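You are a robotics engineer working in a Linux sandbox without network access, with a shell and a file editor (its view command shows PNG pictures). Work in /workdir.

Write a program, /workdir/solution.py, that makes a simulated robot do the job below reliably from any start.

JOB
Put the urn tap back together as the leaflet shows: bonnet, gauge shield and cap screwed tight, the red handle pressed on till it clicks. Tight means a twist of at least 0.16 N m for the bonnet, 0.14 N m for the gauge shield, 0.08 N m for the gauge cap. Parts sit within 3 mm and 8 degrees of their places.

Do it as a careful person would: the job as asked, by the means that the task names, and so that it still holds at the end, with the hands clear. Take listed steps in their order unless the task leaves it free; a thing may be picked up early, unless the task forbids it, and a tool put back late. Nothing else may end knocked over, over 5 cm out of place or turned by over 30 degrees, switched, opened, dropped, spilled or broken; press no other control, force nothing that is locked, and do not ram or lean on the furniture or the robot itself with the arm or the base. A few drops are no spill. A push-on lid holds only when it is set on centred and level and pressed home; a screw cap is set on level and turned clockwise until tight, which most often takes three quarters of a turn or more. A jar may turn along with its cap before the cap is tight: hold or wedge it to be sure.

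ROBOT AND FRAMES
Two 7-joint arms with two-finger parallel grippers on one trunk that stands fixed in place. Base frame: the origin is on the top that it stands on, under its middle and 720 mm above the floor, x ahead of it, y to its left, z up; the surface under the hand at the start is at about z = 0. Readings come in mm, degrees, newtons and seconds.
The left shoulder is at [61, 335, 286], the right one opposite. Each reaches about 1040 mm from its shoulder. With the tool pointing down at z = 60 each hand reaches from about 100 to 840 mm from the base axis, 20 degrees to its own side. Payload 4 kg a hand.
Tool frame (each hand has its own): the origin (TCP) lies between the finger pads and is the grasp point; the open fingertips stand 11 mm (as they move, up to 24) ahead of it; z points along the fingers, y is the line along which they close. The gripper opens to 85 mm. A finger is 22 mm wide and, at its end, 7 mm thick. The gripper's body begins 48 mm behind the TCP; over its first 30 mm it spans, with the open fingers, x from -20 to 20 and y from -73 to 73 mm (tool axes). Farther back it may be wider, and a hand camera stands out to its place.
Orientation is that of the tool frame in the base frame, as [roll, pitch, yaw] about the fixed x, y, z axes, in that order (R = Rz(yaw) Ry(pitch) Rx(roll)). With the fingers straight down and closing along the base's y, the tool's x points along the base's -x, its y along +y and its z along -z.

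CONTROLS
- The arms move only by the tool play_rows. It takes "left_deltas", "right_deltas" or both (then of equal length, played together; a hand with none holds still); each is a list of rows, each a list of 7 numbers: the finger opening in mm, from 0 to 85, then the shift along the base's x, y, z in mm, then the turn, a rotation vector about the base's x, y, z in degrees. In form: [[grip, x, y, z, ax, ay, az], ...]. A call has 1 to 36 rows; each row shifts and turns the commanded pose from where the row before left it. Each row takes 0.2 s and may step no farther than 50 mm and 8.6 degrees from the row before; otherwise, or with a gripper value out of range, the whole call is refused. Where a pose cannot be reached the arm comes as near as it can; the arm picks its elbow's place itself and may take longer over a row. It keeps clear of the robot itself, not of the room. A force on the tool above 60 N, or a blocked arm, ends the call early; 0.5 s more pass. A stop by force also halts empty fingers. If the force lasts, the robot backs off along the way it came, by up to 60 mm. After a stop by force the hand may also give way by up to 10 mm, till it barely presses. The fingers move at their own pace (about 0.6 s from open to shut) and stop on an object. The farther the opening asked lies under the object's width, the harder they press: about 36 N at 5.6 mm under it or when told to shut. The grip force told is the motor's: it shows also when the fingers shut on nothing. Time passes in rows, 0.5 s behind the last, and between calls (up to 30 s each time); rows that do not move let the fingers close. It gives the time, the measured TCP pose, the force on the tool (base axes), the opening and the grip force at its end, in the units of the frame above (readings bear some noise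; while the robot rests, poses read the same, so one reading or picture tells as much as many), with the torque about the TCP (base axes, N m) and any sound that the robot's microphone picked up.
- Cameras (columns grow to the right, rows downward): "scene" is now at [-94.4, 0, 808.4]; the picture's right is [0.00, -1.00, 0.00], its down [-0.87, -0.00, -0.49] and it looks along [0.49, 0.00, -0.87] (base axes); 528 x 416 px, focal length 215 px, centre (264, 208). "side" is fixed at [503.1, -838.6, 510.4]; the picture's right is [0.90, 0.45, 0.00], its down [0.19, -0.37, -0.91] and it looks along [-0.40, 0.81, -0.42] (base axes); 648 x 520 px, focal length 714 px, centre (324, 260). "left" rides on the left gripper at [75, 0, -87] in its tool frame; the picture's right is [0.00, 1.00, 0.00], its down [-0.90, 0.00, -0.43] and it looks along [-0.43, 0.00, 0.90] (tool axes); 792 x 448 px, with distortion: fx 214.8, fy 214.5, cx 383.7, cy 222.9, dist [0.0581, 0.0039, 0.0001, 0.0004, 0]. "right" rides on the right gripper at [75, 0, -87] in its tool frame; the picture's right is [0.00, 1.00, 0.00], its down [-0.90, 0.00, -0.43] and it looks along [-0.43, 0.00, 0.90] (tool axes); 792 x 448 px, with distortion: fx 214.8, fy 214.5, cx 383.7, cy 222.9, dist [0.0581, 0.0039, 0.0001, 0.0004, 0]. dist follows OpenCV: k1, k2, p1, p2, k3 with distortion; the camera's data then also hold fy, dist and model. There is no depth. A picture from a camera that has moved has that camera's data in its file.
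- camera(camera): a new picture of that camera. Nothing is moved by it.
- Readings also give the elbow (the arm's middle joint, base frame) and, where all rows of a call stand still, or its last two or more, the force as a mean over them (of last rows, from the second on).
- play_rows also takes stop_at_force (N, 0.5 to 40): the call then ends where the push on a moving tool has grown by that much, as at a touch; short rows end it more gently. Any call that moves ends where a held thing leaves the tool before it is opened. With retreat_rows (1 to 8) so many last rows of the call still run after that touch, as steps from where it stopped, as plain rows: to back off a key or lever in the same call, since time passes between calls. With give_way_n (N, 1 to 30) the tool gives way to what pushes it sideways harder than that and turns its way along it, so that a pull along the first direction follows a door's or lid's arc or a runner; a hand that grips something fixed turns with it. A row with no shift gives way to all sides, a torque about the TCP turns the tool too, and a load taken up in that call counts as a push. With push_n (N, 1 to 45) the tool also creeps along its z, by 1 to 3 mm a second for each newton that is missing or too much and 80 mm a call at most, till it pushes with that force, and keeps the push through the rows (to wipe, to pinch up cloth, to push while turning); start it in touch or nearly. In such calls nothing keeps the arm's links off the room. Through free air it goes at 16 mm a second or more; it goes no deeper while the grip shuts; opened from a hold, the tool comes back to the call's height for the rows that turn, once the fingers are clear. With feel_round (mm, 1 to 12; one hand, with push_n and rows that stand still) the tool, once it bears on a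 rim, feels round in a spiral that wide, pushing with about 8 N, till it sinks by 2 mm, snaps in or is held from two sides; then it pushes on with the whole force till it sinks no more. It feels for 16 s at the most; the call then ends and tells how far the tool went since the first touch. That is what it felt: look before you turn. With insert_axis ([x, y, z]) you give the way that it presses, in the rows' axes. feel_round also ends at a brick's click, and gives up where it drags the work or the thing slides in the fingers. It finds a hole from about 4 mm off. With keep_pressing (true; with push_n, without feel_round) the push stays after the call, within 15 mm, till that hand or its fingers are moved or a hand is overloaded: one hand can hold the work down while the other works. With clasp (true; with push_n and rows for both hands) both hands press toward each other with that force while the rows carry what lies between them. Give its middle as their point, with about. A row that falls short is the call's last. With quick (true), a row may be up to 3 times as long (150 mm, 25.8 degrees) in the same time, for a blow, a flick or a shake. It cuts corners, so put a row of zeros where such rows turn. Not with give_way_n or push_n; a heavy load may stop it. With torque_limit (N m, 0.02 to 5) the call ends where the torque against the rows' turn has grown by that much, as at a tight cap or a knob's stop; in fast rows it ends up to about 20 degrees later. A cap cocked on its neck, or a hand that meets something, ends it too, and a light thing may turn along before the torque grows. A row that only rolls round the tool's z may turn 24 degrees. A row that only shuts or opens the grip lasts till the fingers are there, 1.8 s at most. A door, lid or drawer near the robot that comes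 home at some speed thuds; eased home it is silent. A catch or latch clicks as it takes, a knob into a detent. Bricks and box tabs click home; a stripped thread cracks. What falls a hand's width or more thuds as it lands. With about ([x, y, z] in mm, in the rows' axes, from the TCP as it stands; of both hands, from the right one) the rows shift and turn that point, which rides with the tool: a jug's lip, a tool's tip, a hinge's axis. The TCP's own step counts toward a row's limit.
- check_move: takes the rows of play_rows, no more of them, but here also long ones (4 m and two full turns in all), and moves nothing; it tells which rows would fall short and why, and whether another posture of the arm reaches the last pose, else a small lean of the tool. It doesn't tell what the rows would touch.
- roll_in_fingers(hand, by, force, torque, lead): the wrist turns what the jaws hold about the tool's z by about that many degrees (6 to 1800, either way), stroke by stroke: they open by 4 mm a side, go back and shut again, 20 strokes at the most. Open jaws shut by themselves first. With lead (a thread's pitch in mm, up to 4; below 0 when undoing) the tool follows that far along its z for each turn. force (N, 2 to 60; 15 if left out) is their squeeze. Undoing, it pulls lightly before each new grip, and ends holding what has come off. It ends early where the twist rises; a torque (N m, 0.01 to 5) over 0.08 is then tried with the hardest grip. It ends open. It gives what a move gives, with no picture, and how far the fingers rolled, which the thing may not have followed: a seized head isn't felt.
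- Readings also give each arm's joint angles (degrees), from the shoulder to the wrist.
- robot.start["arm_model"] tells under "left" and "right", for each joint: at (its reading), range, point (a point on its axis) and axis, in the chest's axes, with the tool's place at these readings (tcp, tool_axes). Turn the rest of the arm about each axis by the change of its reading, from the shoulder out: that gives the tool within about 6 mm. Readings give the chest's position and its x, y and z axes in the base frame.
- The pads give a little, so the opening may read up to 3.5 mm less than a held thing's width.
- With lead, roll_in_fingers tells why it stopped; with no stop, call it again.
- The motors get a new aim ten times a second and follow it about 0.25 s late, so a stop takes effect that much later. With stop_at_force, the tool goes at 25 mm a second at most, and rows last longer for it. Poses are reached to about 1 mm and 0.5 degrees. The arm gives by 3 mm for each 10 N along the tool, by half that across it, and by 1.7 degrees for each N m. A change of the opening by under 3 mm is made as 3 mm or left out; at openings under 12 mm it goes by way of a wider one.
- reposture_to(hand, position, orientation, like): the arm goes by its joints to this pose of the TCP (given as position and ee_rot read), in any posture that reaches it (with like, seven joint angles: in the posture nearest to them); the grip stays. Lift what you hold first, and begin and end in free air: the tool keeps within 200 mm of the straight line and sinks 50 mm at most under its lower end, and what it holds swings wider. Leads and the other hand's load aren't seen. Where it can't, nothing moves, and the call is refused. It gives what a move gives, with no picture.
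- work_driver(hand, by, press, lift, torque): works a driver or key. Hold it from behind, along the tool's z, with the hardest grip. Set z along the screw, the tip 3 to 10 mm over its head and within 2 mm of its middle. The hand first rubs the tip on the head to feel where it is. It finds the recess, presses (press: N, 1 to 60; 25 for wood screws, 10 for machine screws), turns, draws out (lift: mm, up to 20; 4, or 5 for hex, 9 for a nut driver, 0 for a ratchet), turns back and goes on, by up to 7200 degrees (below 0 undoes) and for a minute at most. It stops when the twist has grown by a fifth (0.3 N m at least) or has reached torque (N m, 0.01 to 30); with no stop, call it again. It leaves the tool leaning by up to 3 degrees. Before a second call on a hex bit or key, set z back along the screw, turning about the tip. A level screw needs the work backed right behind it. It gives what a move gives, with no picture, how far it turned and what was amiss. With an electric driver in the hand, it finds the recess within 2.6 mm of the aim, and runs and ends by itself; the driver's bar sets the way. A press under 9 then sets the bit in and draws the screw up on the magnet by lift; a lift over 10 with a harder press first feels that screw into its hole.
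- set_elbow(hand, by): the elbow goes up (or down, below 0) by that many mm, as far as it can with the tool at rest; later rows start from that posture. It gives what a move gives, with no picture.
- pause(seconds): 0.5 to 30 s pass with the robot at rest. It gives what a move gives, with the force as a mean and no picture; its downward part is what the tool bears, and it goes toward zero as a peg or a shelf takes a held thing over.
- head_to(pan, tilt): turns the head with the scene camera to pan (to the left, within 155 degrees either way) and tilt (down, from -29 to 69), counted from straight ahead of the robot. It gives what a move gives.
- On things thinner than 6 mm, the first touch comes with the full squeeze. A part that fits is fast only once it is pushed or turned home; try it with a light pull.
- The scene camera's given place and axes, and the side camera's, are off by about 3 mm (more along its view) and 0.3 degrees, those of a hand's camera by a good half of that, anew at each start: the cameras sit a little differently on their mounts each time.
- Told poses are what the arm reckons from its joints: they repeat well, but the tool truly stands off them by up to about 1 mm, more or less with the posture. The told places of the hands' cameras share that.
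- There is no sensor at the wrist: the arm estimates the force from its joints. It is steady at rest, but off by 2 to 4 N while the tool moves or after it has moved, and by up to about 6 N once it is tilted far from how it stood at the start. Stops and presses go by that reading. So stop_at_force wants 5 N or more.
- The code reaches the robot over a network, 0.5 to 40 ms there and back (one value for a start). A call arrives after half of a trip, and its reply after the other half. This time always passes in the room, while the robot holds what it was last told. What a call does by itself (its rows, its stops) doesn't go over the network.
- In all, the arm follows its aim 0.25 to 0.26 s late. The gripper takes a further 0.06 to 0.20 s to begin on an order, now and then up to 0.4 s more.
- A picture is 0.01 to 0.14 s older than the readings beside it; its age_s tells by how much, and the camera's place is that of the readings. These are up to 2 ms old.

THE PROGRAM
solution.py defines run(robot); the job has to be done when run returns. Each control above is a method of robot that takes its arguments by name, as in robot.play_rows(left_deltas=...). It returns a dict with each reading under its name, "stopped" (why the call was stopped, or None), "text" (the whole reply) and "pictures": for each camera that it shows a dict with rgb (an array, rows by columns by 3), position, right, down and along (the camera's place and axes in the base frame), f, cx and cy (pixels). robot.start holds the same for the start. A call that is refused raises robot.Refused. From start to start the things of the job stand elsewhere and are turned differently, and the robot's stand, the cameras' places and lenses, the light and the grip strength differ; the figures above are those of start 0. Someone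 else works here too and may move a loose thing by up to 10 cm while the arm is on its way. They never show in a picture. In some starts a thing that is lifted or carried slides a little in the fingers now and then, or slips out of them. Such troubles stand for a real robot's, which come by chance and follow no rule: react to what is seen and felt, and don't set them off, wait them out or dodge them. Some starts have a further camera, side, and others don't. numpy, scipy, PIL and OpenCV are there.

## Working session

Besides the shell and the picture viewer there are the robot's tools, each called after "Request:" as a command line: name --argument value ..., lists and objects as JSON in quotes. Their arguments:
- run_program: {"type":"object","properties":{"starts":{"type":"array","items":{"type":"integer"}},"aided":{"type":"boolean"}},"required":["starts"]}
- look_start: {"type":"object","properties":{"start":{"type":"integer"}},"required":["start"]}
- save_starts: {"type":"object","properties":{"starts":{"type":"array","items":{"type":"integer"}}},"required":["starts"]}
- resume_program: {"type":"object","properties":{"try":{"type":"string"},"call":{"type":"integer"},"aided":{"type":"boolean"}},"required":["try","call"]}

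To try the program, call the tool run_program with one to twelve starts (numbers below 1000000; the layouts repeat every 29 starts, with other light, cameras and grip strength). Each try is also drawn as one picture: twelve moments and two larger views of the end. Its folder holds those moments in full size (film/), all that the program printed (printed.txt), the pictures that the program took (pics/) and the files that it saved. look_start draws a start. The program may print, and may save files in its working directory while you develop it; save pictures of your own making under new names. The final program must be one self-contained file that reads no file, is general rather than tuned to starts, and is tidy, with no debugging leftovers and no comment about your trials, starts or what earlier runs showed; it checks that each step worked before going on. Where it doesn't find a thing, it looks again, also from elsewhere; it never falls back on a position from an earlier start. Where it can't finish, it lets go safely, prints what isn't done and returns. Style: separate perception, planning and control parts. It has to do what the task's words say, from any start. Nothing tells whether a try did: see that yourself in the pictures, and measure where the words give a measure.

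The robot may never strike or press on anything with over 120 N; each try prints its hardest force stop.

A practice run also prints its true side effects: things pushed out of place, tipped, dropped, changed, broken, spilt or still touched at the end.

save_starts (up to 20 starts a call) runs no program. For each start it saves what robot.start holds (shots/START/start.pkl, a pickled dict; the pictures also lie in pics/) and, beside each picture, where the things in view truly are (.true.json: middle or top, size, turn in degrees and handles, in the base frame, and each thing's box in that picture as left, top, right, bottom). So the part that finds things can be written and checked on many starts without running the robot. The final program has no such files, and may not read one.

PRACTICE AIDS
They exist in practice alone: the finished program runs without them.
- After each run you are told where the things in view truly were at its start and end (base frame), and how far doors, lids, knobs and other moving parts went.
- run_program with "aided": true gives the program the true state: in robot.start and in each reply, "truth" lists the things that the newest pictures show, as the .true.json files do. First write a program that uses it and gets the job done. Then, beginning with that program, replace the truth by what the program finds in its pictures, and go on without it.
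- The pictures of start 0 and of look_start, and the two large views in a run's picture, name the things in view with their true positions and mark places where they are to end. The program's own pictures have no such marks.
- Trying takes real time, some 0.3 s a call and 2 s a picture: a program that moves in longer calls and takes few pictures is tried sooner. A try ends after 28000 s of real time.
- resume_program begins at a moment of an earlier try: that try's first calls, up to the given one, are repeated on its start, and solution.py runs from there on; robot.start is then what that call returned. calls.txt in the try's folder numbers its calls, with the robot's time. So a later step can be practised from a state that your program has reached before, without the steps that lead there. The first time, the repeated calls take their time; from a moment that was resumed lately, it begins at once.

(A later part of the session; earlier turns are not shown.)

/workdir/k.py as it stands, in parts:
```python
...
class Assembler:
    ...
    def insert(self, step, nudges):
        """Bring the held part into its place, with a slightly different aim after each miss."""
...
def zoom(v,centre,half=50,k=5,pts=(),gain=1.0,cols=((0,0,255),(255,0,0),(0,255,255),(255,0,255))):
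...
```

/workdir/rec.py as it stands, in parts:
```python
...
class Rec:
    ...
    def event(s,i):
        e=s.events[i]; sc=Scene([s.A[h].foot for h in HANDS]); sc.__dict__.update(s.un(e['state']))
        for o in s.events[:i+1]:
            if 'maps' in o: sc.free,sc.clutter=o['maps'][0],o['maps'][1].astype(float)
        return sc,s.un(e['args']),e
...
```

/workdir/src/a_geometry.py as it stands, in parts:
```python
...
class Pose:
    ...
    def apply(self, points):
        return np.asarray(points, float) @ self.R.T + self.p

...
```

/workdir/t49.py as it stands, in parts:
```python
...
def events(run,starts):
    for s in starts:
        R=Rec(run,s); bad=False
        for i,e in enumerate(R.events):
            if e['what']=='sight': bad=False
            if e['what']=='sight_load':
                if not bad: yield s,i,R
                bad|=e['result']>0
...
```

View /workdir/runs/034_start0/film.png

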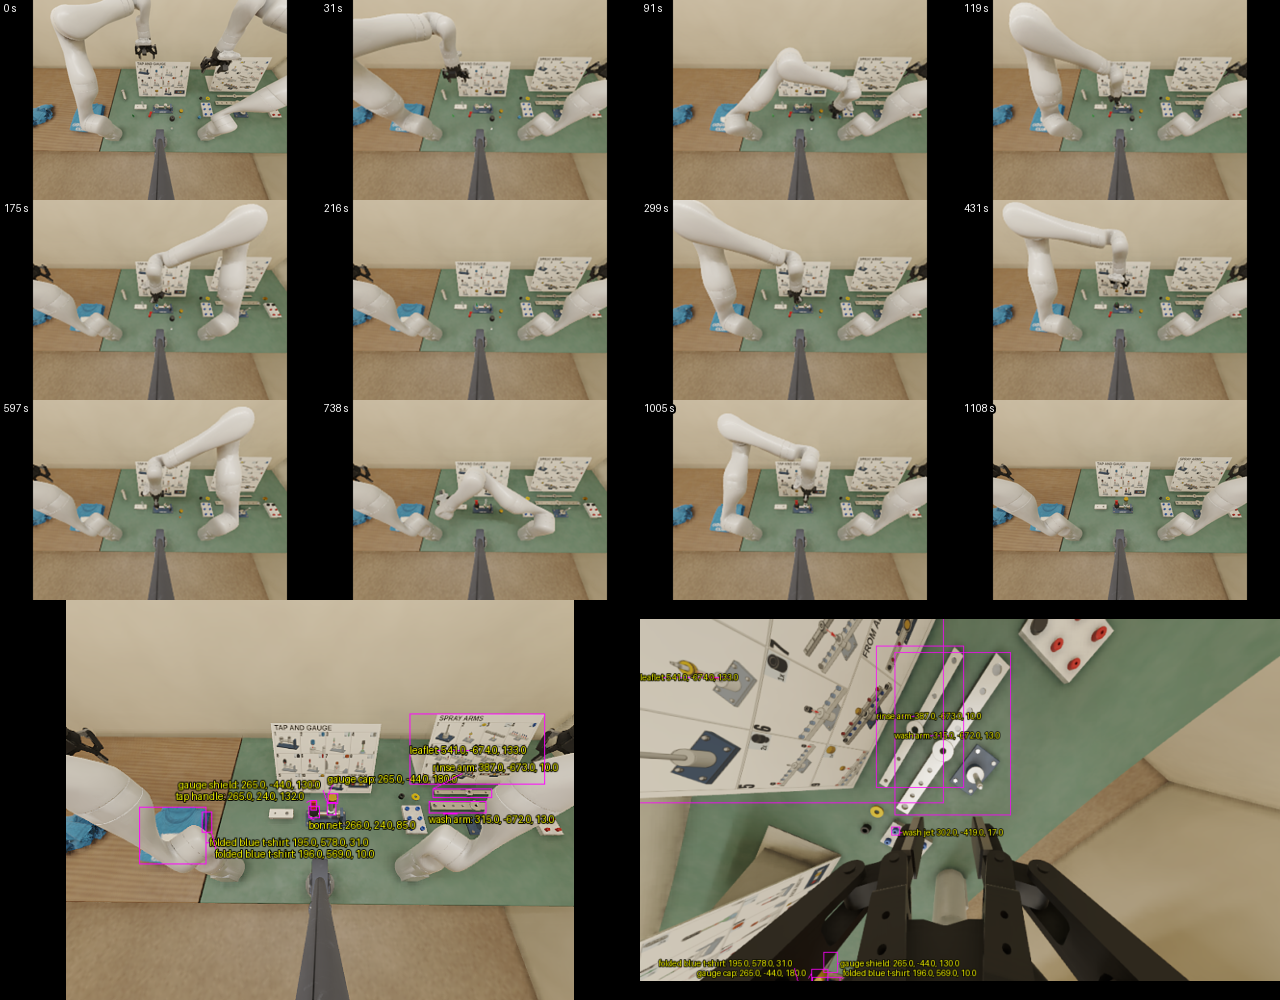

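```bash
cd /workdir && ls runs/034_start24; sed -n 253,258p runs/034_start24/calls.txt | cut -c1-500; sed -n 284,289p runs/034_start24/trace.txt | cut -c1-200; grep -c TEXT runs/034*/trace.txt
```

```text
calls.txt
film
film.png
pics
printed.txt
rec.pkl
solution.py
trace.txt
253 436.0 s check_move
254 436.0 s check_move
255 437.1 s play_rows
256 438.6 s play_rows
257 441.4 s play_rows
258 442.1 s play_rows
249  432.9 PIC 39 right
249  432.9 MATCH score 0.69 col 0.84 off [-0.1  1.   0. ] | [159.  201.1  85. ] tilt 1 yaw -91 TRUE [159.0, 201.0, 85.0] tilt 0 (n249)
249  432.9 E32 SIGHT_FITTED 0.2s bonnet True | [159.1 200.3  85. ] tilt 0 yaw -91 TRUE [159.0, 201.0, 85.0] tilt 0 (n249)
249  432.9 >> assemble =================== handle
250  435.4 r play (1, array([0., 0., 0.]))  -> [ 84.1 201.2 176.7] F [-0.4 -1.1 -0.8] w 28.9 0.0 q [89, 36, 2, 80, -2, 64, -87]   
251  435.4 check_move NO right hand would fall short: row 1, 2, 3, 4, 5, 6, 7, 8, 9, 10, 11, 12 (row 1: the arm would meet the other arm; short by 115.0 mm and 0.0 degrees; another post
runs/034_start0/trace.txt:0
runs/034_start1/trace.txt:0
runs/034_start2/trace.txt:0
runs/034_start24/trace.txt:1
runs/034_start25/trace.txt:0
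runs/034_start6/trace.txt:0
```

```bash
cd /workdir && sed -n '/=== cup/,/=== stem/p' runs/034_start6/trace.txt | grep -vE " play .*(stop_at_force|\(1, array)" | grep -vE "PIC|^ +[a-z]+ " | cut -c1-210 | awk '!/ play / || /thud|left the|w 1[0-9]\.|w 2[01]\./' | head -70
```

```text
  6   15.1 >> assemble =================== cup
  6   15.1 >> survey 
 38   51.2 E0 SURVEY 16.4s tap (array([229.5,  59.3,   0.1]), np.float64(-90.6)) block [268.3 193.8   0.4]
 43   83.0 >> take left cost 0.6 lean 0
 44   83.0 E1 SIGHT 0.3s cup [  61.4 -126.5   11.3] tilt 0 yaw -0 TRUE [61.0, -127.0, 11.0] tilt 0 (n44)
 46   85.4 E2 SIGHT 0.3s cup [  61.5 -126.6   11. ] tilt 0 yaw -0 TRUE [61.0, -127.0, 11.0] tilt 0 (n46)
 49   90.9 !! TROUBLE in take the fingers did not close on it
 49   90.9 !! TROUBLE in assemble the fingers did not close on it
 49   90.9 >> recover 
 51   93.2 >> inspect 
 58  102.8 MATCH score 0.41 col 0.00 off [ 0.4 -0.   4.2] | [229.9  59.3  72.8] tilt 0 yaw -91 TRUE [-6.0, -146.0, 11.0] tilt 0 (n58)
 58  102.8 E3 SIGHT_FITTED 0.1s cup False | none
 63  108.7 MATCH score 0.42 col 0.00 off [ 1.2 -1.2  3.4] | [230.5  58.3  72.1] tilt 1 yaw -91 TRUE [-6.0, -146.0, 11.0] tilt 0 (n63)
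 63  108.7 E4 SIGHT_FITTED 0.1s cup False | none
 63  108.7 >> assemble =================== cup
 63  108.7 >> survey 
 99  159.5 E5 SURVEY 12.4s tap (array([229.5,  59.3,   0.1]), np.float64(-90.6)) block [268.3 194.    0.4]
104  186.9 >> take left cost 0.6 lean 0
105  186.9 E6 SIGHT 0.3s cup [  -6.  -145.3   11.1] tilt 0 yaw 0 TRUE [-6.0, -146.0, 11.0] tilt 0 (n105)
107  189.7 E7 SIGHT 0.3s cup [  -6.1 -145.3   10.4] tilt 0 yaw 0 TRUE [-6.0, -146.0, 11.0] tilt 0 (n107)
112  197.3 l play (4, array([ 0.,  0., 45.]))  -> [  -6.  -145.6   87. ] F [-0.9  0.5  0.4] w 19.4 1.6 q [77, 43, -33, 96, 28, 50, -17]   
114  198.9 l play (4, array([ 0.,  0., 50.]))  -> [  -6.2 -144.7  136.7] F [-1.7  0.  -1.5] w 19.4 1.9 q [76, 38, -35, 93, 25, 56, -14]   
115  200.8 l play (13, array([198.8, 270. ,   0. ]))  -> [111.2 -53.  136.7] F [-1.3 -1.7 -0.9] w 18.2 0.1 q [58, 28, -34, 112, 21, 47, -15] stopped in row 6 (left hand): the held thing left the tool; the comma
115  200.8 !! TROUBLE in assemble it has slipped out of the fingers
115  200.8 >> recover 
116  201.7 >> inspect 
123  210.1 MATCH score 0.31 col 0.00 off [-3.8  0.1  1.9] | [225.8  59.4  70.5] tilt 1 yaw -91 TRUE [-20.0, -80.0, 10.0] tilt 90 (n123)
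123  210.1 E8 SIGHT_FITTED 0.1s cup False | none
128  216.0 MATCH score 0.32 col 0.00 off [-0.7 -0.6  1. ] | [228.9  58.6  69.6] tilt 1 yaw -91 TRUE [-20.0, -80.0, 10.0] tilt 90 (n128)
128  216.0 E9 SIGHT_FITTED 0.1s cup False | none
128  216.0 >> assemble =================== cup
128  216.0 >> survey 
164  263.8 E10 SURVEY 12.5s tap (array([229.5,  59.3,   0.1]), np.float64(-90.6)) block [268.4 194.    0.3]
169  293.4 >> take left cost 5.4 lean 9
170  293.4 E11 SIGHT 0.3s cup [-20.5 -79.7  10.5] tilt 90 yaw -169 TRUE [-20.0, -80.0, 10.0] tilt 90 (n170)
174  299.9 >> take left cost 9.0 lean 42
175  299.9 E12 SIGHT 0.3s cup [-19.8 -80.   10.4] tilt 90 yaw -169 TRUE [-20.0, -80.0, 10.0] tilt 90 (n175)
177  301.9 E13 SIGHT 0.3s cup [-19.9 -80.1  10.4] tilt 90 yaw -169 TRUE [-20.0, -80.0, 10.0] tilt 90 (n177)
182  309.5 l play (4, array([-26.8, -13.7,  33.5]))  -> [ -60.8 -102.2   69.7] F [ 1.1 -0.1  1.6] w 19.4 1.8 q [101, 68, -44, 68, 51, 103, 26]   
182  309.5 >> set_down 
183  309.5 E14 SIGHT_LOAD 0.1s cup slid False 0.87 0.87 held [-6.3  0.  34.4] ax [ 43.9   0.  -36.9] | [-46.2 -93.9  48.1] tilt 90 yaw -169 TRUE [-47.0, -94.0, 48.0] tilt 90 (n183)
185  311.4 l play (4, array([ 0.,  0., 50.]))  -> [ -60.6 -102.1  120.1] F [ 0.1 -1.5  1.1] w 19.4 1.8 q [100, 65, -48, 67, 51, 109, 27]   
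186  314.7 l play (14, array([100.8, -58. ,   0. ]))  -> [  39.4 -160.5  119.7] F [-0.9 -0.3 -0.2] w 19.4 2.5 q [23, 73, -75, 109, 36, 30, 55]   
187  316.2 l play (5, array([  0. ,   0. , -57.7]))  -> [  39.8 -159.9   62. ] F [ 0.7 -0.3  0.3] w 19.4 1.5 q [24, 78, -69, 109, 40, 26, 57]   
188  316.2 E15 SIGHT_LOAD 0.1s cup slid False 0.95 1.00 held [-6.3  0.  34.4] ax [ 43.9   0.  -36.9] | [  19.9 -170.    46.1] tilt 0 yaw -49 TRUE [20.0, -170.0, 47.0] tilt 2 (n188)
196  326.8 >> take left cost 1.1 lean 0
197  326.8 E16 SIGHT 0.3s cup [  19.8 -170.1   11.3] tilt 0 yaw -49 TRUE [20.0, -171.0, 11.0] tilt 0 (n197)
199  329.2 E17 SIGHT 0.3s cup [  19.7 -170.    11.6] tilt 0 yaw -49 TRUE [20.0, -171.0, 11.0] tilt 0 (n199)
204  337.0 l play (4, array([ 0.,  0., 45.]))  -> [  19.8 -169.9   88. ] F [-0.7  0.1 -0.5] w 18.6 1.8 q [70, 48, -42, 92, 37, 56, 10]   
206  338.2 l play (2, array([ 0.,  0., 25.]))  -> [  19.6 -169.4  112.6] F [ 0.4  0.6 -1.3] w 18.6 2.0 q [69, 46, -44, 90, 35, 58, 12]   
207  341.4 l play (13, array([172.9, 294.8,   0. ]))  -> [192.9 124.8 112.8] F [-0.3 -1.   0.3] w 18.6 2.1 q [30, 15, -32, 138, 16, 30, -14] stopped in row 13 (left hand): the held thing left the tool; the comm
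209  343.2 l play (3, array([ 0. ,  0. , 25.5]))  -> [192.2 125.3 138.8] F [-0.5 -0.7 -0.5] w 18.6 2.1 q [26, 11, -35, 135, 10, 36, -8]   
209  343.2 >> lower 
210  343.2 E18 SIGHT_LOAD 0.1s cup slid True 0.09 0.74 held [-0.3  0.1 42.7] ax [  0.9   0.  -57.3] | [192.1 125.4 107.1] tilt 1 yaw 25 TRUE [193.0, 124.0, 108.0] tilt 1 (n210)
210  343.2 !! TROUBLE in lower it has slid in the fingers
210  343.2 !! TROUBLE in assemble it has slid in the fingers
210  343.2 >> recover 
210  343.2 >> set_down 
211  343.2 E19 SIGHT_LOAD 0.1s cup slid False 0.74 0.74 held [-0.3  0.1 42.7] ax [  0.9   0.  -57.3] | [192.1 125.4 107.1] tilt 1 yaw 25 TRUE [193.0, 124.0, 108.0] tilt 1 (n211)
213  345.7 l play (4, array([ 0.,  0., 50.]))  -> [192.3 125.2 188.5] F [ 0.3 -0.6  0.2] w 18.6 1.9 q [21, 2, -36, 130, 2, 48, 2]   
214  348.6 l play (12, array([217. , 185.3,   0. ]))  -> [410.1 310.3 188.2] F [-1.8 -0.6  0.8] w 18.6 1.7 q [-5, 14, -10, 114, 3, 51, -6]   
215  350.9 l play (9, array([   0. ,    0. , -110.7]))  -> [409.9 310.3  77.4] F [-0.4 -0.1  0.8] w 18.6 1.5 q [-2, 27, -7, 123, 7, 29, -10]   
216  350.9 E20 SIGHT_LOAD 0.1s cup slid False 0.89 0.89 held [-0.3  0.1 42.7] ax [  0.9   0.  -57.3] | [410.2 310.3  45.7] tilt 0 yaw 85 TRUE [412.0, 310.0, 47.0] tilt 0 (n216)
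220  356.6 >> assemble =================== cup
224  360.3 >> take left cost 0.7 lean 0
225  360.3 E21 SIGHT 0.3s cup [410.7 310.6  11.3] tilt 0 yaw 85 TRUE [411.0, 311.0, 11.0] tilt 0 (n225)
227  362.8 E22 SIGHT 0.3s cup [410.7 310.6  11.4] tilt 0 yaw 85 TRUE [411.0, 311.0, 11.0] tilt 0 (n227)
232  370.7 l play (4, array([ 0.,  0., 45.]))  -> [410.6 310.3  88.2] F [-0.6 -0.6 -1.8] w 19.4 1.9 q [-3, 26, -8, 122, 8, 32, -11]   
234  372.6 l play (5, array([ 0.,  0., 75.]))  -> [411.3 310.4 163.3] F [-0.9 -1.  -0.7] w 19.8 2.5 q [-5, 17, -10, 116, 4, 47, -8]   
235  375.6 l play (12, array([-218.2, -185.6,    0. ]))  -> [191.8 125.1 162.7] F [ 0.6 -0.9 -0.1] w 19.8 2.2 q [23, 6, -36, 133, 5, 42, -2]   
```

```bash
cd /workdir && grep -E "left the tool|slid True" runs/034*/trace.txt | cut -c6-260; grep -h "left the tool" runs/034_start6/printed.txt | head -2; sed -n '/^235 /,/=== stem/p' runs/034_start6/trace.txt | grep -E "TROUBLE|take|SIGHT_LOAD|FITTED" | cut -c1-190; sed -n '/=== seal/,/=== tube/p' runs/034_start6/trace.txt | grep -v PIC | tail -22 | cut -c1-190
```

```text
034_start1/trace.txt:143  216.2 E19 SIGHT_LOAD 0.2s stem slid True 0.21 0.51 held [-0.3  0.1 57.3] ax [ -0.5  -0.  -57.3] | [230.3  59.7 131.6] tilt 1 yaw -30 TRUE [231.0, 58.0, 134.0] tilt 0 (n143)
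034_start2/trace.txt: 49   91.7 l play (1, array([0., 0., 0.]))  -> [ 215.5 -284.5   38.1] F [-0.6  0.6  0.4] w 25.2 2.0 q [62, 64, -34, 60, 34, 65, -5] stopped in row 1 (left hand): the held thing left the tool; the commanded pose is now the   
034_start6/trace.txt:115  200.8 l play (13, array([198.8, 270. ,   0. ]))  -> [111.2 -53.  136.7] F [-1.3 -1.7 -0.9] w 18.2 0.1 q [58, 28, -34, 112, 21, 47, -15] stopped in row 6 (left hand): the held thing left the tool; the commanded pose is now the  th
034_start6/trace.txt:207  341.4 l play (13, array([172.9, 294.8,   0. ]))  -> [192.9 124.8 112.8] F [-0.3 -1.   0.3] w 18.6 2.1 q [30, 15, -32, 138, 16, 30, -14] stopped in row 13 (left hand): the held thing left the tool; the commanded pose is now the  
034_start6/trace.txt:210  343.2 E18 SIGHT_LOAD 0.1s cup slid True 0.09 0.74 held [-0.3  0.1 42.7] ax [  0.9   0.  -57.3] | [192.1 125.4 107.1] tilt 1 yaw 25 TRUE [193.0, 124.0, 108.0] tilt 1 (n210)
034_start6/trace.txt:373  535.1 E39 SIGHT_LOAD 0.1s spring slid True 0.49 0.78 held [-0.4  0.  28. ] ax [  2.9  -0.  -57.2] | [230.   61.3  92. ] tilt 2 yaw -16 TRUE [230.0, 61.0, 93.0] tilt 1 (n373)
034_start6/trace.txt:489  797.6 E59 SIGHT_LOAD 1.2s handle slid True 0.28 0.51 held [-21.8  -0.1  17. ] ax [54.7 -0.  17.2] | [199.3 159.6  53.1] tilt 98 yaw 20 TRUE [203.0, 161.0, 60.0] tilt 88 (n489)
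034_start6/trace.txt:1402 1753.0 E208 SIGHT_LOAD 0.3s tube slid True 0.61 0.84 held [-1.2  0.2 97.4] ax [  0.5  -0.1 -57.3] | [191.   58.2 169.3] tilt 1 yaw -160 TRUE [192.0, 57.0, 170.0] tilt 1 (n1402)
237  376.7 E23 SIGHT_LOAD 0.1s cup slid False 0.65 0.79 held [ 0.4  0.  38. ] ax [  0.1  -0.  -57.3] | [192.1 124.6 111.1] tilt 0 yaw 25 TRUE [193.0, 124.0, 109.0] tilt 1 (n237)
239  378.7 E24 SIGHT_LOAD 0.1s cup slid False 0.60 0.71 held [ 0.4  0.  38. ] ax [  0.1  -0.  -57.3] | [229.6  59.5 111. ] tilt 0 yaw 25 TRUE [230.0, 59.0, 109.0] tilt 0 (n239)
262  397.5 !! TROUBLE in lower it has slipped out of the fingers
262  397.5 !! TROUBLE in assemble it has slipped out of the fingers
270  403.8 E26 SIGHT_FITTED 0.1s cup True | [229.9  59.8  68.9] tilt 0 yaw -91 TRUE [231.0, 60.0, 69.0] tilt 0 (n270)
656 1018.0 l play (1, array([ 0.4,  0.4, -1.5])) {'stop_at_force': 6.0} -> [228.9  -7.6 126.1] F [ 0.9 -1.3 -0.2] w 12.9 15.2 q [36, 29, -37, 114, 25, 45, -42]   
657 1018.7 l play (1, array([-0.3, -0.2, -2. ])) {'stop_at_force': 6.0} -> [227.9  -7.6 123.7] F [ 0.1  0.  -1. ] w 12.9 14.5 q [37, 29, -37, 114, 25, 44, -43]   
658 1019.4 l play (1, array([ 0.3, -0.2, -1.1])) {'stop_at_force': 6.0} -> [229.   -7.8 122.8] F [ 0.4  0.4 -1.5] w 12.9 15.0 q [37, 29, -37, 114, 25, 44, -43]   
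659 1020.1 l play (1, array([-0.3, -0.1, -1.7])) {'stop_at_force': 6.0} -> [228.9  -8.8 121.5] F [ 0.6 -0.6 -0.3] w 12.9 14.8 q [37, 29, -37, 114, 25, 44, -43]   
660 1020.9 l play (1, array([-0.3,  0.5, -1.9])) {'stop_at_force': 6.0} -> [227.9  -7.5 119.3] F [-1.1 -1.2 -0.2] w 12.9 14.5 q [37, 29, -36, 115, 26, 44, -43]   
661 1021.8 l play (2, array([ 0.5, -0.4,  9.3]))  -> [228.7  -8.3 129. ] F [ 1.2 -1.1 -1.7] w 12.9 15.0 q [36, 28, -37, 114, 24, 45, -42]   
662 1022.5 l play (1, array([-0.2,  0.2, -1.9])) {'stop_at_force': 6.0} -> [228.7  -8.2 126.4] F [ 1.4 -0.1 -2.2] w 12.9 14.3 q [37, 29, -37, 114, 25, 45, -42]   
663 1023.2 l play (1, array([-0.2,  0.2, -0.8])) {'stop_at_force': 6.0} -> [227.7  -7.9 125.4] F [ 0.9 -0.1 -2. ] w 12.9 14.8 q [37, 29, -37, 114, 25, 45, -43]   
664 1024.0 l play (1, array([ 0.4,  0. , -1.3])) {'stop_at_force': 6.0} -> [228.7  -8.1 124.3] F [ 1.3 -1.2 -0.9] w 12.9 14.9 q [37, 29, -37, 114, 25, 44, -43]   
665 1024.7 l play (1, array([ 0. ,  0. , -1.7])) {'stop_at_force': 6.0} -> [228.7  -7.7 123.1] F [ 0.4 -0.1  0.6] w 12.9 14.7 q [37, 29, -37, 114, 25, 44, -43]   
666 1025.4 l play (1, array([-0.2, -0.1, -2. ])) {'stop_at_force': 6.0} -> [228.5  -7.7 121. ] F [ 1.1 -0.1  1.3] w 12.9 14.7 q [37, 29, -36, 114, 25, 44, -43]   
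667 1026.1 l play (1, array([ 0. ,  0. , -1.4])) {'stop_at_force': 6.0} -> [228.3  -7.6 119.8] F [ 1.   0.2 -0.6] w 12.9 14.5 q [37, 29, -36, 114, 25, 44, -43]   
668 1027.5 l play (3, array([ 0. ,  0. , -6.4])) {'stop_at_force': 6.0} -> [229.1  -8.4 114.8] F [ 0.7 -2.4 -3.4] w 12.9 14.8 q [38, 30, -36, 115, 26, 43, -44] stopped in row 3 (left hand): 
669 1027.5 E86 SIGHT_LOAD 0.1s seal slid False 0.54 0.57 held [ 0.4  0.  27.2] ax [  0.2   0.  -57.3] | [229.6  -8.8  91.6] tilt 0 yaw 74 TRUE [229.0, -9.0, 92.0] tilt 8 (n669)
670 1028.9 l play (1, array([0., 0., 0.]))  -> [229.1  -8.5 114.8] F [-0.3 -1.2  0.7] w 22.8 0.1 q [38, 30, -36, 115, 26, 43, -44]   
671 1029.9 l play (2, array([ 0. ,  0. , 14.4]))  -> [228.7  -7.7 131.3] F [ 0.4 -1.  -0.2] w 22.8 0.2 q [36, 28, -37, 114, 24, 46, -42]   
671 1029.9 >> inspect 
672 1031.6 l play (1, array([0., 0., 0.]))  -> [228.7  -7.8 131.2] F [ 0.4 -1.2 -0.4] w 25.8 0.1 q [36, 28, -37, 114, 24, 46, -42]   
674 1032.8 l play (3, array([-0.2,  0. , 17.2]))  -> [228.1  -8.1 148.9] F [-0.1 -1.1 -1.1] w 25.8 0.1 q [35, 27, -39, 112, 22, 49, -40]   
676 1035.0 l play (8, array([-52.5,  53.6,  30. ]))  -> [175.7  45.8 178.2] F [ 1.1 -1.2 -0.4] w 25.8 0.0 q [31, 15, -44, 121, 14, 49, -37]   
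677 1035.0 E87 SIGHT_FITTED 0.0s seal True | [228.9  -8.4  69.9] tilt 0 yaw -91 TRUE [229.0, -9.0, 92.0] tilt 8 (n677)
677 1035.0 >> assemble =================== tube
```

```bash
cd /workdir && cat > t50.py <<'E'
from rec import *
ims=[]
R=Rec(34,6)
for i,e in enumerate(R.events):
    if e['what']=='sight_fitted' and e['args'][0][1]=='seal':
        sc,(step,views),e=R.event(i); ims+=[zoom(v,sc.tap.apply([step.x,0,90]),30,5) for v in views]
        for j in (i-1,):
            sc,(load,v,tool,op),e=R.event(j); ims.insert(0,zoom(v,sc.tap.apply([step.x,0,90]),30,5))
        print(e['truth']['gauge seal'],R.events[i]['truth']['gauge seal'])
cv2.imwrite('v/a.png',np.hstack(ims))
E
python t50.py
```

```text
{'name': 'gauge seal', 'centre': [229.0, -9.0, 92.0], 'size': [14.0, 14.0, 8.0], 'yaw': -22.0, 'tilt': 8, 'foot_top_z': [87.0, 97.0], 'n': 669} {'name': 'gauge seal', 'centre': [229.0, -9.0, 92.0], 'size': [14.0, 14.0, 8.0], 'yaw': -22.0, 'tilt': 8, 'foot_top_z': [87.0, 97.0], 'n': 677}
```

View /workdir/v/a.png

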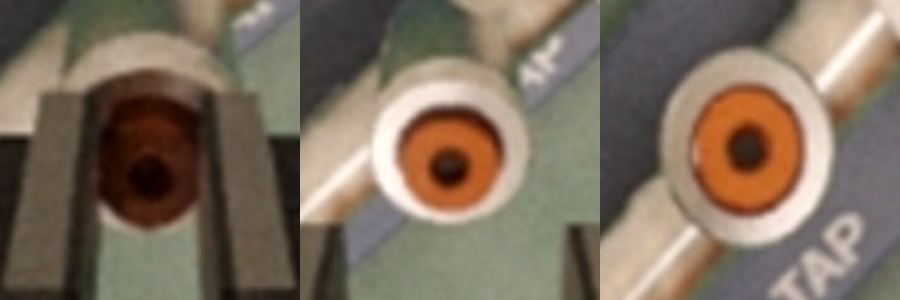

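```bash
cd /workdir && cat > t51.py <<'E'
from rec import *
R=Rec(34,6); last=None
for e in R.events:
    t=e['truth'].get('gauge seal')
    if t and (t['centre'],t['tilt'])!=last: last=(t['centre'],t['tilt']); print(t['n'],last,end='; ')
E
python t51.py; echo; sed -n '/=== tube/,$p' runs/034_start6/trace.txt | grep -E "stopped in" | cut -c1-135 | head -5; echo; for s in 0 1 2 25; do sed -n '/=== seal/,/=== tube/p' runs/034_start$s/trace.txt | grep -B1 SIGHT_LOAD | tail -2 | cut -c1-175; done; sed -n '/=== seal/,/=== tube/p' runs/034_start6/trace.txt | grep -E "SIGHT" | cut -c1-175
```

```text
38 ([302.0, -302.0, 4.0], 0); 623 ([302.0, -267.0, 36.0], 1); 628 ([291.0, -140.0, 39.0], 1); 638 ([291.0, -140.0, 4.0], 0); 650 ([175.0, 46.0, 151.0], 1); 652 ([228.0, -9.0, 121.0], 1); 669 ([229.0, -9.0, 92.0], 8); 712 ([229.0, -8.0, 91.0], 0); 724 ([229.0, -8.0, 90.0], 2); 740 ([229.0, -8.0, 89.0], 2); 801 ([229.0, -8.0, 89.0], 1); 820 ([229.0, -8.0, 89.0], 0); 1065 ([229.0, -8.0, 89.0], 1); 1104 ([229.0, -8.0, 89.0], 0); 1136 ([229.0, -8.0, 89.0], 1); 1154 ([229.0, -8.0, 89.0], 2); 1193 ([229.0, -8.0, 88.0], 1); 1364 ([229.0, -8.0, 88.0], 0); 1396 ([229.0, -8.0, 88.0], 1); 1475 ([229.0, -9.0, 87.0], 2); 1539 ([229.0, -9.0, 87.0], 1); 
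708 1085.2 r play (2, array([ 0.1, -0.6, -3.1])) {'stop_at_force': 6.0} -> [228.3  -7.1 195.7] F [1.3 1.2 1.8] w 14.1 18.7 q [31, 20, -
723 1098.3 r play (7, array([  0. ,   0. , -20.5])) {'stop_at_force': 6.0} -> [229.3  -5.9 195.4] F [ 0.  -0.3  2.6] w 14.1 18.9 q [32,
739 1111.6 r play (7, array([  0. ,   0. , -18.7])) {'stop_at_force': 6.0} -> [229.3  -6.5 193.5] F [3.9 1.2 2. ] w 14.1 19.1 q [32, 20
795 1181.1 l play (1, array([ 0. ,  0. , -1.7])) {'stop_at_force': 6.0} -> [228.8  -7.8 195.4] F [ 0.2 -2.2  2. ] w 13.7 19.5 q [33, 22
819 1202.3 l play (7, array([  0. ,   0. , -18.2])) {'stop_at_force': 6.0} -> [228.6  -7.4 195.1] F [ 1.3 -0.9  1.6] w 13.7 19.4 q [34,

384  655.4 PIC 58 left
384  655.4 E53 SIGHT_LOAD 0.1s seal slid False 0.52 0.55 held [-0.  -0.  27.6] ax [ -0.1  -0.  -57.3] | [264.8 -44.8  91. ] tilt 0 yaw -0 TRUE [265.0, -44.0, 91.0] tilt 0 (n38
434  658.1 PIC 65 left
434  658.1 E59 SIGHT_LOAD 0.1s seal slid False 0.62 0.56 held [-0.3  0.  28.3] ax [ -0.1   0.  -57.3] | [229.2  -8.5  90.7] tilt 0 yaw -1 TRUE [229.0, -9.0, 90.0] tilt 1 (n434
390  654.2 PIC 59 left
390  654.2 E53 SIGHT_LOAD 0.1s seal slid False 0.78 0.77 held [-0. -0. 29.] ax [ -0.1   0.  -57.3] | [229.5 -79.2  90.9] tilt 0 yaw 29 TRUE [230.0, -80.0, 91.0] tilt 1 (n390)
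381  593.7 PIC 54 right
381  593.7 E48 SIGHT_LOAD 0.1s seal slid False 0.78 0.75 held [ 0.3  0.  27.8] ax [  0.2   0.  -57.3] | [229.6 -79.7  91.4] tilt 0 yaw 44 TRUE [230.0, -79.0, 91.0] tilt 0 (n38
615  964.7 E77 SIGHT 0.1s seal [ 302.2 -301.5    4. ] tilt 0 yaw -0 TRUE [302.0, -302.0, 4.0] tilt 0 (n615)
617  966.6 E78 SIGHT 0.2s seal [ 302.1 -301.6    3.8] tilt 0 yaw -0 TRUE [302.0, -302.0, 4.0] tilt 0 (n617)
623  974.0 E79 SIGHT_LOAD 0.1s seal slid False 0.70 0.71 held [-9.3  0.  27.2] ax [ 44.7   0.  -35.9] | [ 302.1 -266.5   36.1] tilt 0 yaw -0 TRUE [302.0, -267.0, 36.0] tilt 1 
628  985.1 E80 SIGHT_LOAD 0.1s seal slid False 0.78 0.78 held [-9.3  0.  27.2] ax [ 44.7   0.  -35.9] | [ 290.  -140.1   38.3] tilt 0 yaw 90 TRUE [291.0, -140.0, 39.0] tilt 1 
638  997.2 E81 SIGHT 0.1s seal [ 290.4 -139.2    4.2] tilt 0 yaw 90 TRUE [291.0, -140.0, 4.0] tilt 0 (n638)
640  999.3 E82 SIGHT 0.2s seal [ 290.5 -139.2    3.8] tilt 0 yaw 90 TRUE [291.0, -140.0, 4.0] tilt 0 (n640)
650 1012.1 E83 SIGHT_LOAD 0.1s seal slid False 0.48 0.42 held [ 0.4  0.  27.2] ax [  0.2   0.  -57.3] | [175.5  45.7 150.5] tilt 0 yaw 74 TRUE [175.0, 46.0, 151.0] tilt 1 (n65
652 1014.3 E84 SIGHT_LOAD 0.1s seal slid False 0.43 0.50 held [ 0.4  0.  27.2] ax [  0.2   0.  -57.3] | [228.   -8.8 120.7] tilt 0 yaw 74 TRUE [228.0, -9.0, 121.0] tilt 1 (n65
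652 1014.3 E85 SIGHT_TARGET 0.2s meets [228.9  -8.2  89.8] rests [228.9  -8.2  86.1] tap [229.6  59.4  -0.2]
669 1027.5 E86 SIGHT_LOAD 0.1s seal slid False 0.54 0.57 held [ 0.4  0.  27.2] ax [  0.2   0.  -57.3] | [229.6  -8.8  91.6] tilt 0 yaw 74 TRUE [229.0, -9.0, 92.0] tilt 8 (n669
677 1035.0 E87 SIGHT_FITTED 0.0s seal True | [228.9  -8.4  69.9] tilt 0 yaw -91 TRUE [229.0, -9.0, 92.0] tilt 8 (n677)
```

```bash
cd /workdir && sed -n '/=== shield/,/=== cap/p' runs/034_start1/trace.txt | grep -E "stopped in|TARGET|push_n|TROUBLE|roll|>> (take|lower)|MATCH" | cut -c1-165 | head -40; for s in 0 1 2 25; do grep -E "MATCH" runs/034_start$s/trace.txt | tail -3 | cut -c1-150; done
```

```text
494  737.8 >> take right cost 8.3 lean 40
516  767.6 >> take right cost 1.0 lean 0
528  783.3 >> lower 
531  785.8 E76 SIGHT_TARGET 0.4s meets [230.4  -8.6 159.8] rests [229.6  -9.2  87.8] tap [230.2  58.4  -0.3]
538  793.4 r play (1, array([-0.1,  0.3, -2. ])) {'stop_at_force': 6.0} -> [230.5  -7.8 265.8] F [ 1.  -0.2  0.1] w 23.2 41.4 q [46, 12, -19, 102, 4, 67, -7] stopped
541  796.8 >> lower 
544  799.4 E79 SIGHT_TARGET 0.4s meets [228.   -8.4 159.5] rests [229.9  -9.3  87.5] tap [230.5  58.5  -0.6]
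552  807.4 r play (1, array([-0.3, -0.6, -2.9])) {'stop_at_force': 6.0} -> [228.1  -8.1 265.1] F [ 0.7  0.3 -0.1] w 23.2 41.2 q [45, 11, -20, 103, 4, 66, -8] stopped
555  810.8 >> lower 
558  813.3 E82 SIGHT_TARGET 0.4s meets [228.5  -8.1 159.2] rests [229.7  -9.2  87.2] tap [230.3  58.5  -0.9]
565  820.7 r play (1, array([-0.3,  0.1, -1.8])) {'stop_at_force': 6.0} -> [229.5  -7.4 265.7] F [0.5 0.6 1.1] w 23.2 41.1 q [44, 12, -21, 103, 4, 67, -7] stopped in
566  822.6 !! TROUBLE in assemble it does not go in
585  860.1 >> take left cost 0.3 lean 0
597  875.2 >> lower 
600  877.8 E89 SIGHT_TARGET 0.4s meets [228.1  -9.  159.7] rests [229.   -8.3  87.7] tap [229.4  59.2  -0.5]
618  897.7 l play (3, array([ 0. ,  0. , -8.9])) {'stop_at_force': 6.0} -> [230.   -8.6 188.9] F [-0.7 -0.6  0.3] w 24.0 40.9 q [25, 27, -54, 108, 25, 58, -28] stopp
619  904.0 l play (3, array([0., 0., 0.])) {'push_n': 10, 'feel_round': 3} -> [229.1  -8.1 187.7] F [-0.2 -1.1  0.3] w 24.0 40.5 q [24, 26, -53, 109, 25, 56, -28] st
620  905.1 l play (1, array([ 0. ,  0. , -2.1])) {'stop_at_force': 6.0} -> [229.2  -8.1 187.7] F [-0.6 -0.6  1.3] w 24.0 40.8 q [25, 26, -53, 109, 25, 56, -28] stopp
622  928.9 l roll  {'by': 400, 'force': 30, 'torque': 0.3, 'lead': 2} -> [230.4  -8.  185.7] F [-1.9 -0.8 -0.8] w 36.0 0.1 q [13, 52, -90, 108, 53, 78, 164]   400.0
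623  970.9 l roll  {'by': 400, 'force': 30, 'torque': 0.3, 'lead': 2} -> [229.4  -8.2 183.3] F [ 0.2 -0.5  0.2] w 36.0 0.0 q [26, 25, -50, 110, 24, 54, 55]   400.0
624 1001.1 l roll  {'by': 400, 'force': 30, 'torque': 0.3, 'lead': 2} -> [230.1  -8.4 181.9] F [ 0.3  0.6 -0.4] w 36.5 0.1 q [19, 31, -63, 110, 33, 58, 100] the twis
625 1012.5 l roll  {'by': 400, 'force': 30, 'torque': 0.3, 'lead': 2} -> [230.3  -8.7 181.7] F [ 0.4  0.7 -0.1] w 35.5 0.0 q [20, 32, -64, 109, 34, 59, 101] the twis
632 1018.8 MATCH score 0.66 col 0.95 off [ 2.   0.5 -1.5] | [230.5  -8.3 128.2] tilt 0 yaw -91 TRUE [229.0, -9.0, 130.0] tilt 0 (n632)
433  720.3 MATCH score 0.68 col 0.50 off [ 0.2  0.4 -0.9] | [264.6 -44.3 123.3] tilt 0 yaw -91 TRUE [265.0, -44.0, 124.0] tilt 0 (n433)
511  944.6 MATCH score 0.78 col 0.97 off [ 1.1  0.2 -1.7] | [265.6 -45.  128.5] tilt 0 yaw -91 TRUE [265.0, -44.0, 130.0] tilt 0 (n511)
551 1096.8 MATCH score 0.93 col 0.59 off [ 0.5 -1.3  0.9] | [265.3 -44.8 179.7] tilt 1 yaw -91 TRUE [265.0, -44.0, 180.0] tilt 0 (n551)
485  725.4 MATCH score 0.65 col 0.62 off [-0.9 -0.5  0.2] | [229.   -9.4 124.2] tilt 0 yaw -91 TRUE [229.0, -9.0, 124.0] tilt 0 (n485)
632 1018.8 MATCH score 0.66 col 0.95 off [ 2.   0.5 -1.5] | [230.5  -8.3 128.2] tilt 0 yaw -91 TRUE [229.0, -9.0, 130.0] tilt 0 (n632)
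694 1185.2 MATCH score 0.93 col 0.59 off [ 0.5 -1.6  0.9] | [229.7  -8.6 179.3] tilt 2 yaw -91 TRUE [229.0, -9.0, 180.0] tilt 0 (n694)
484  756.9 MATCH score 0.62 col 0.65 off [ 0.  -0.1 -0.9] | [230.  -80.1 123.1] tilt 0 yaw -91 TRUE [230.0, -80.0, 124.0] tilt 0 (n484)
576  977.7 MATCH score 0.78 col 0.95 off [ 2.  -0.6 -0.5] | [230.6 -79.6 128.8] tilt 0 yaw -91 TRUE [229.0, -79.0, 130.0] tilt 0 (n576)
638 1145.4 MATCH score 0.92 col 0.60 off [ 1.  -1.6  1.6] | [229.7 -79.4 179.5] tilt 1 yaw -91 TRUE [229.0, -79.0, 180.0] tilt 0 (n638)
433  647.7 MATCH score 0.71 col 0.62 off [ 0.2  0.1 -1.8] | [229.3 -80.  121.8] tilt 0 yaw -91 TRUE [230.0, -79.0, 124.0] tilt 0 (n433)
547  924.2 MATCH score 0.81 col 0.95 off [ 1.   0.  -0.5] | [229.6 -80.1 128.8] tilt 0 yaw -91 TRUE [229.0, -79.0, 130.0] tilt 0 (n547)
613 1105.3 MATCH score 0.92 col 0.58 off [ 0.8 -0.2  0.3] | [229.7 -79.4 179.6] tilt 2 yaw -91 TRUE [229.0, -79.0, 180.0] tilt 0 (n613)
```

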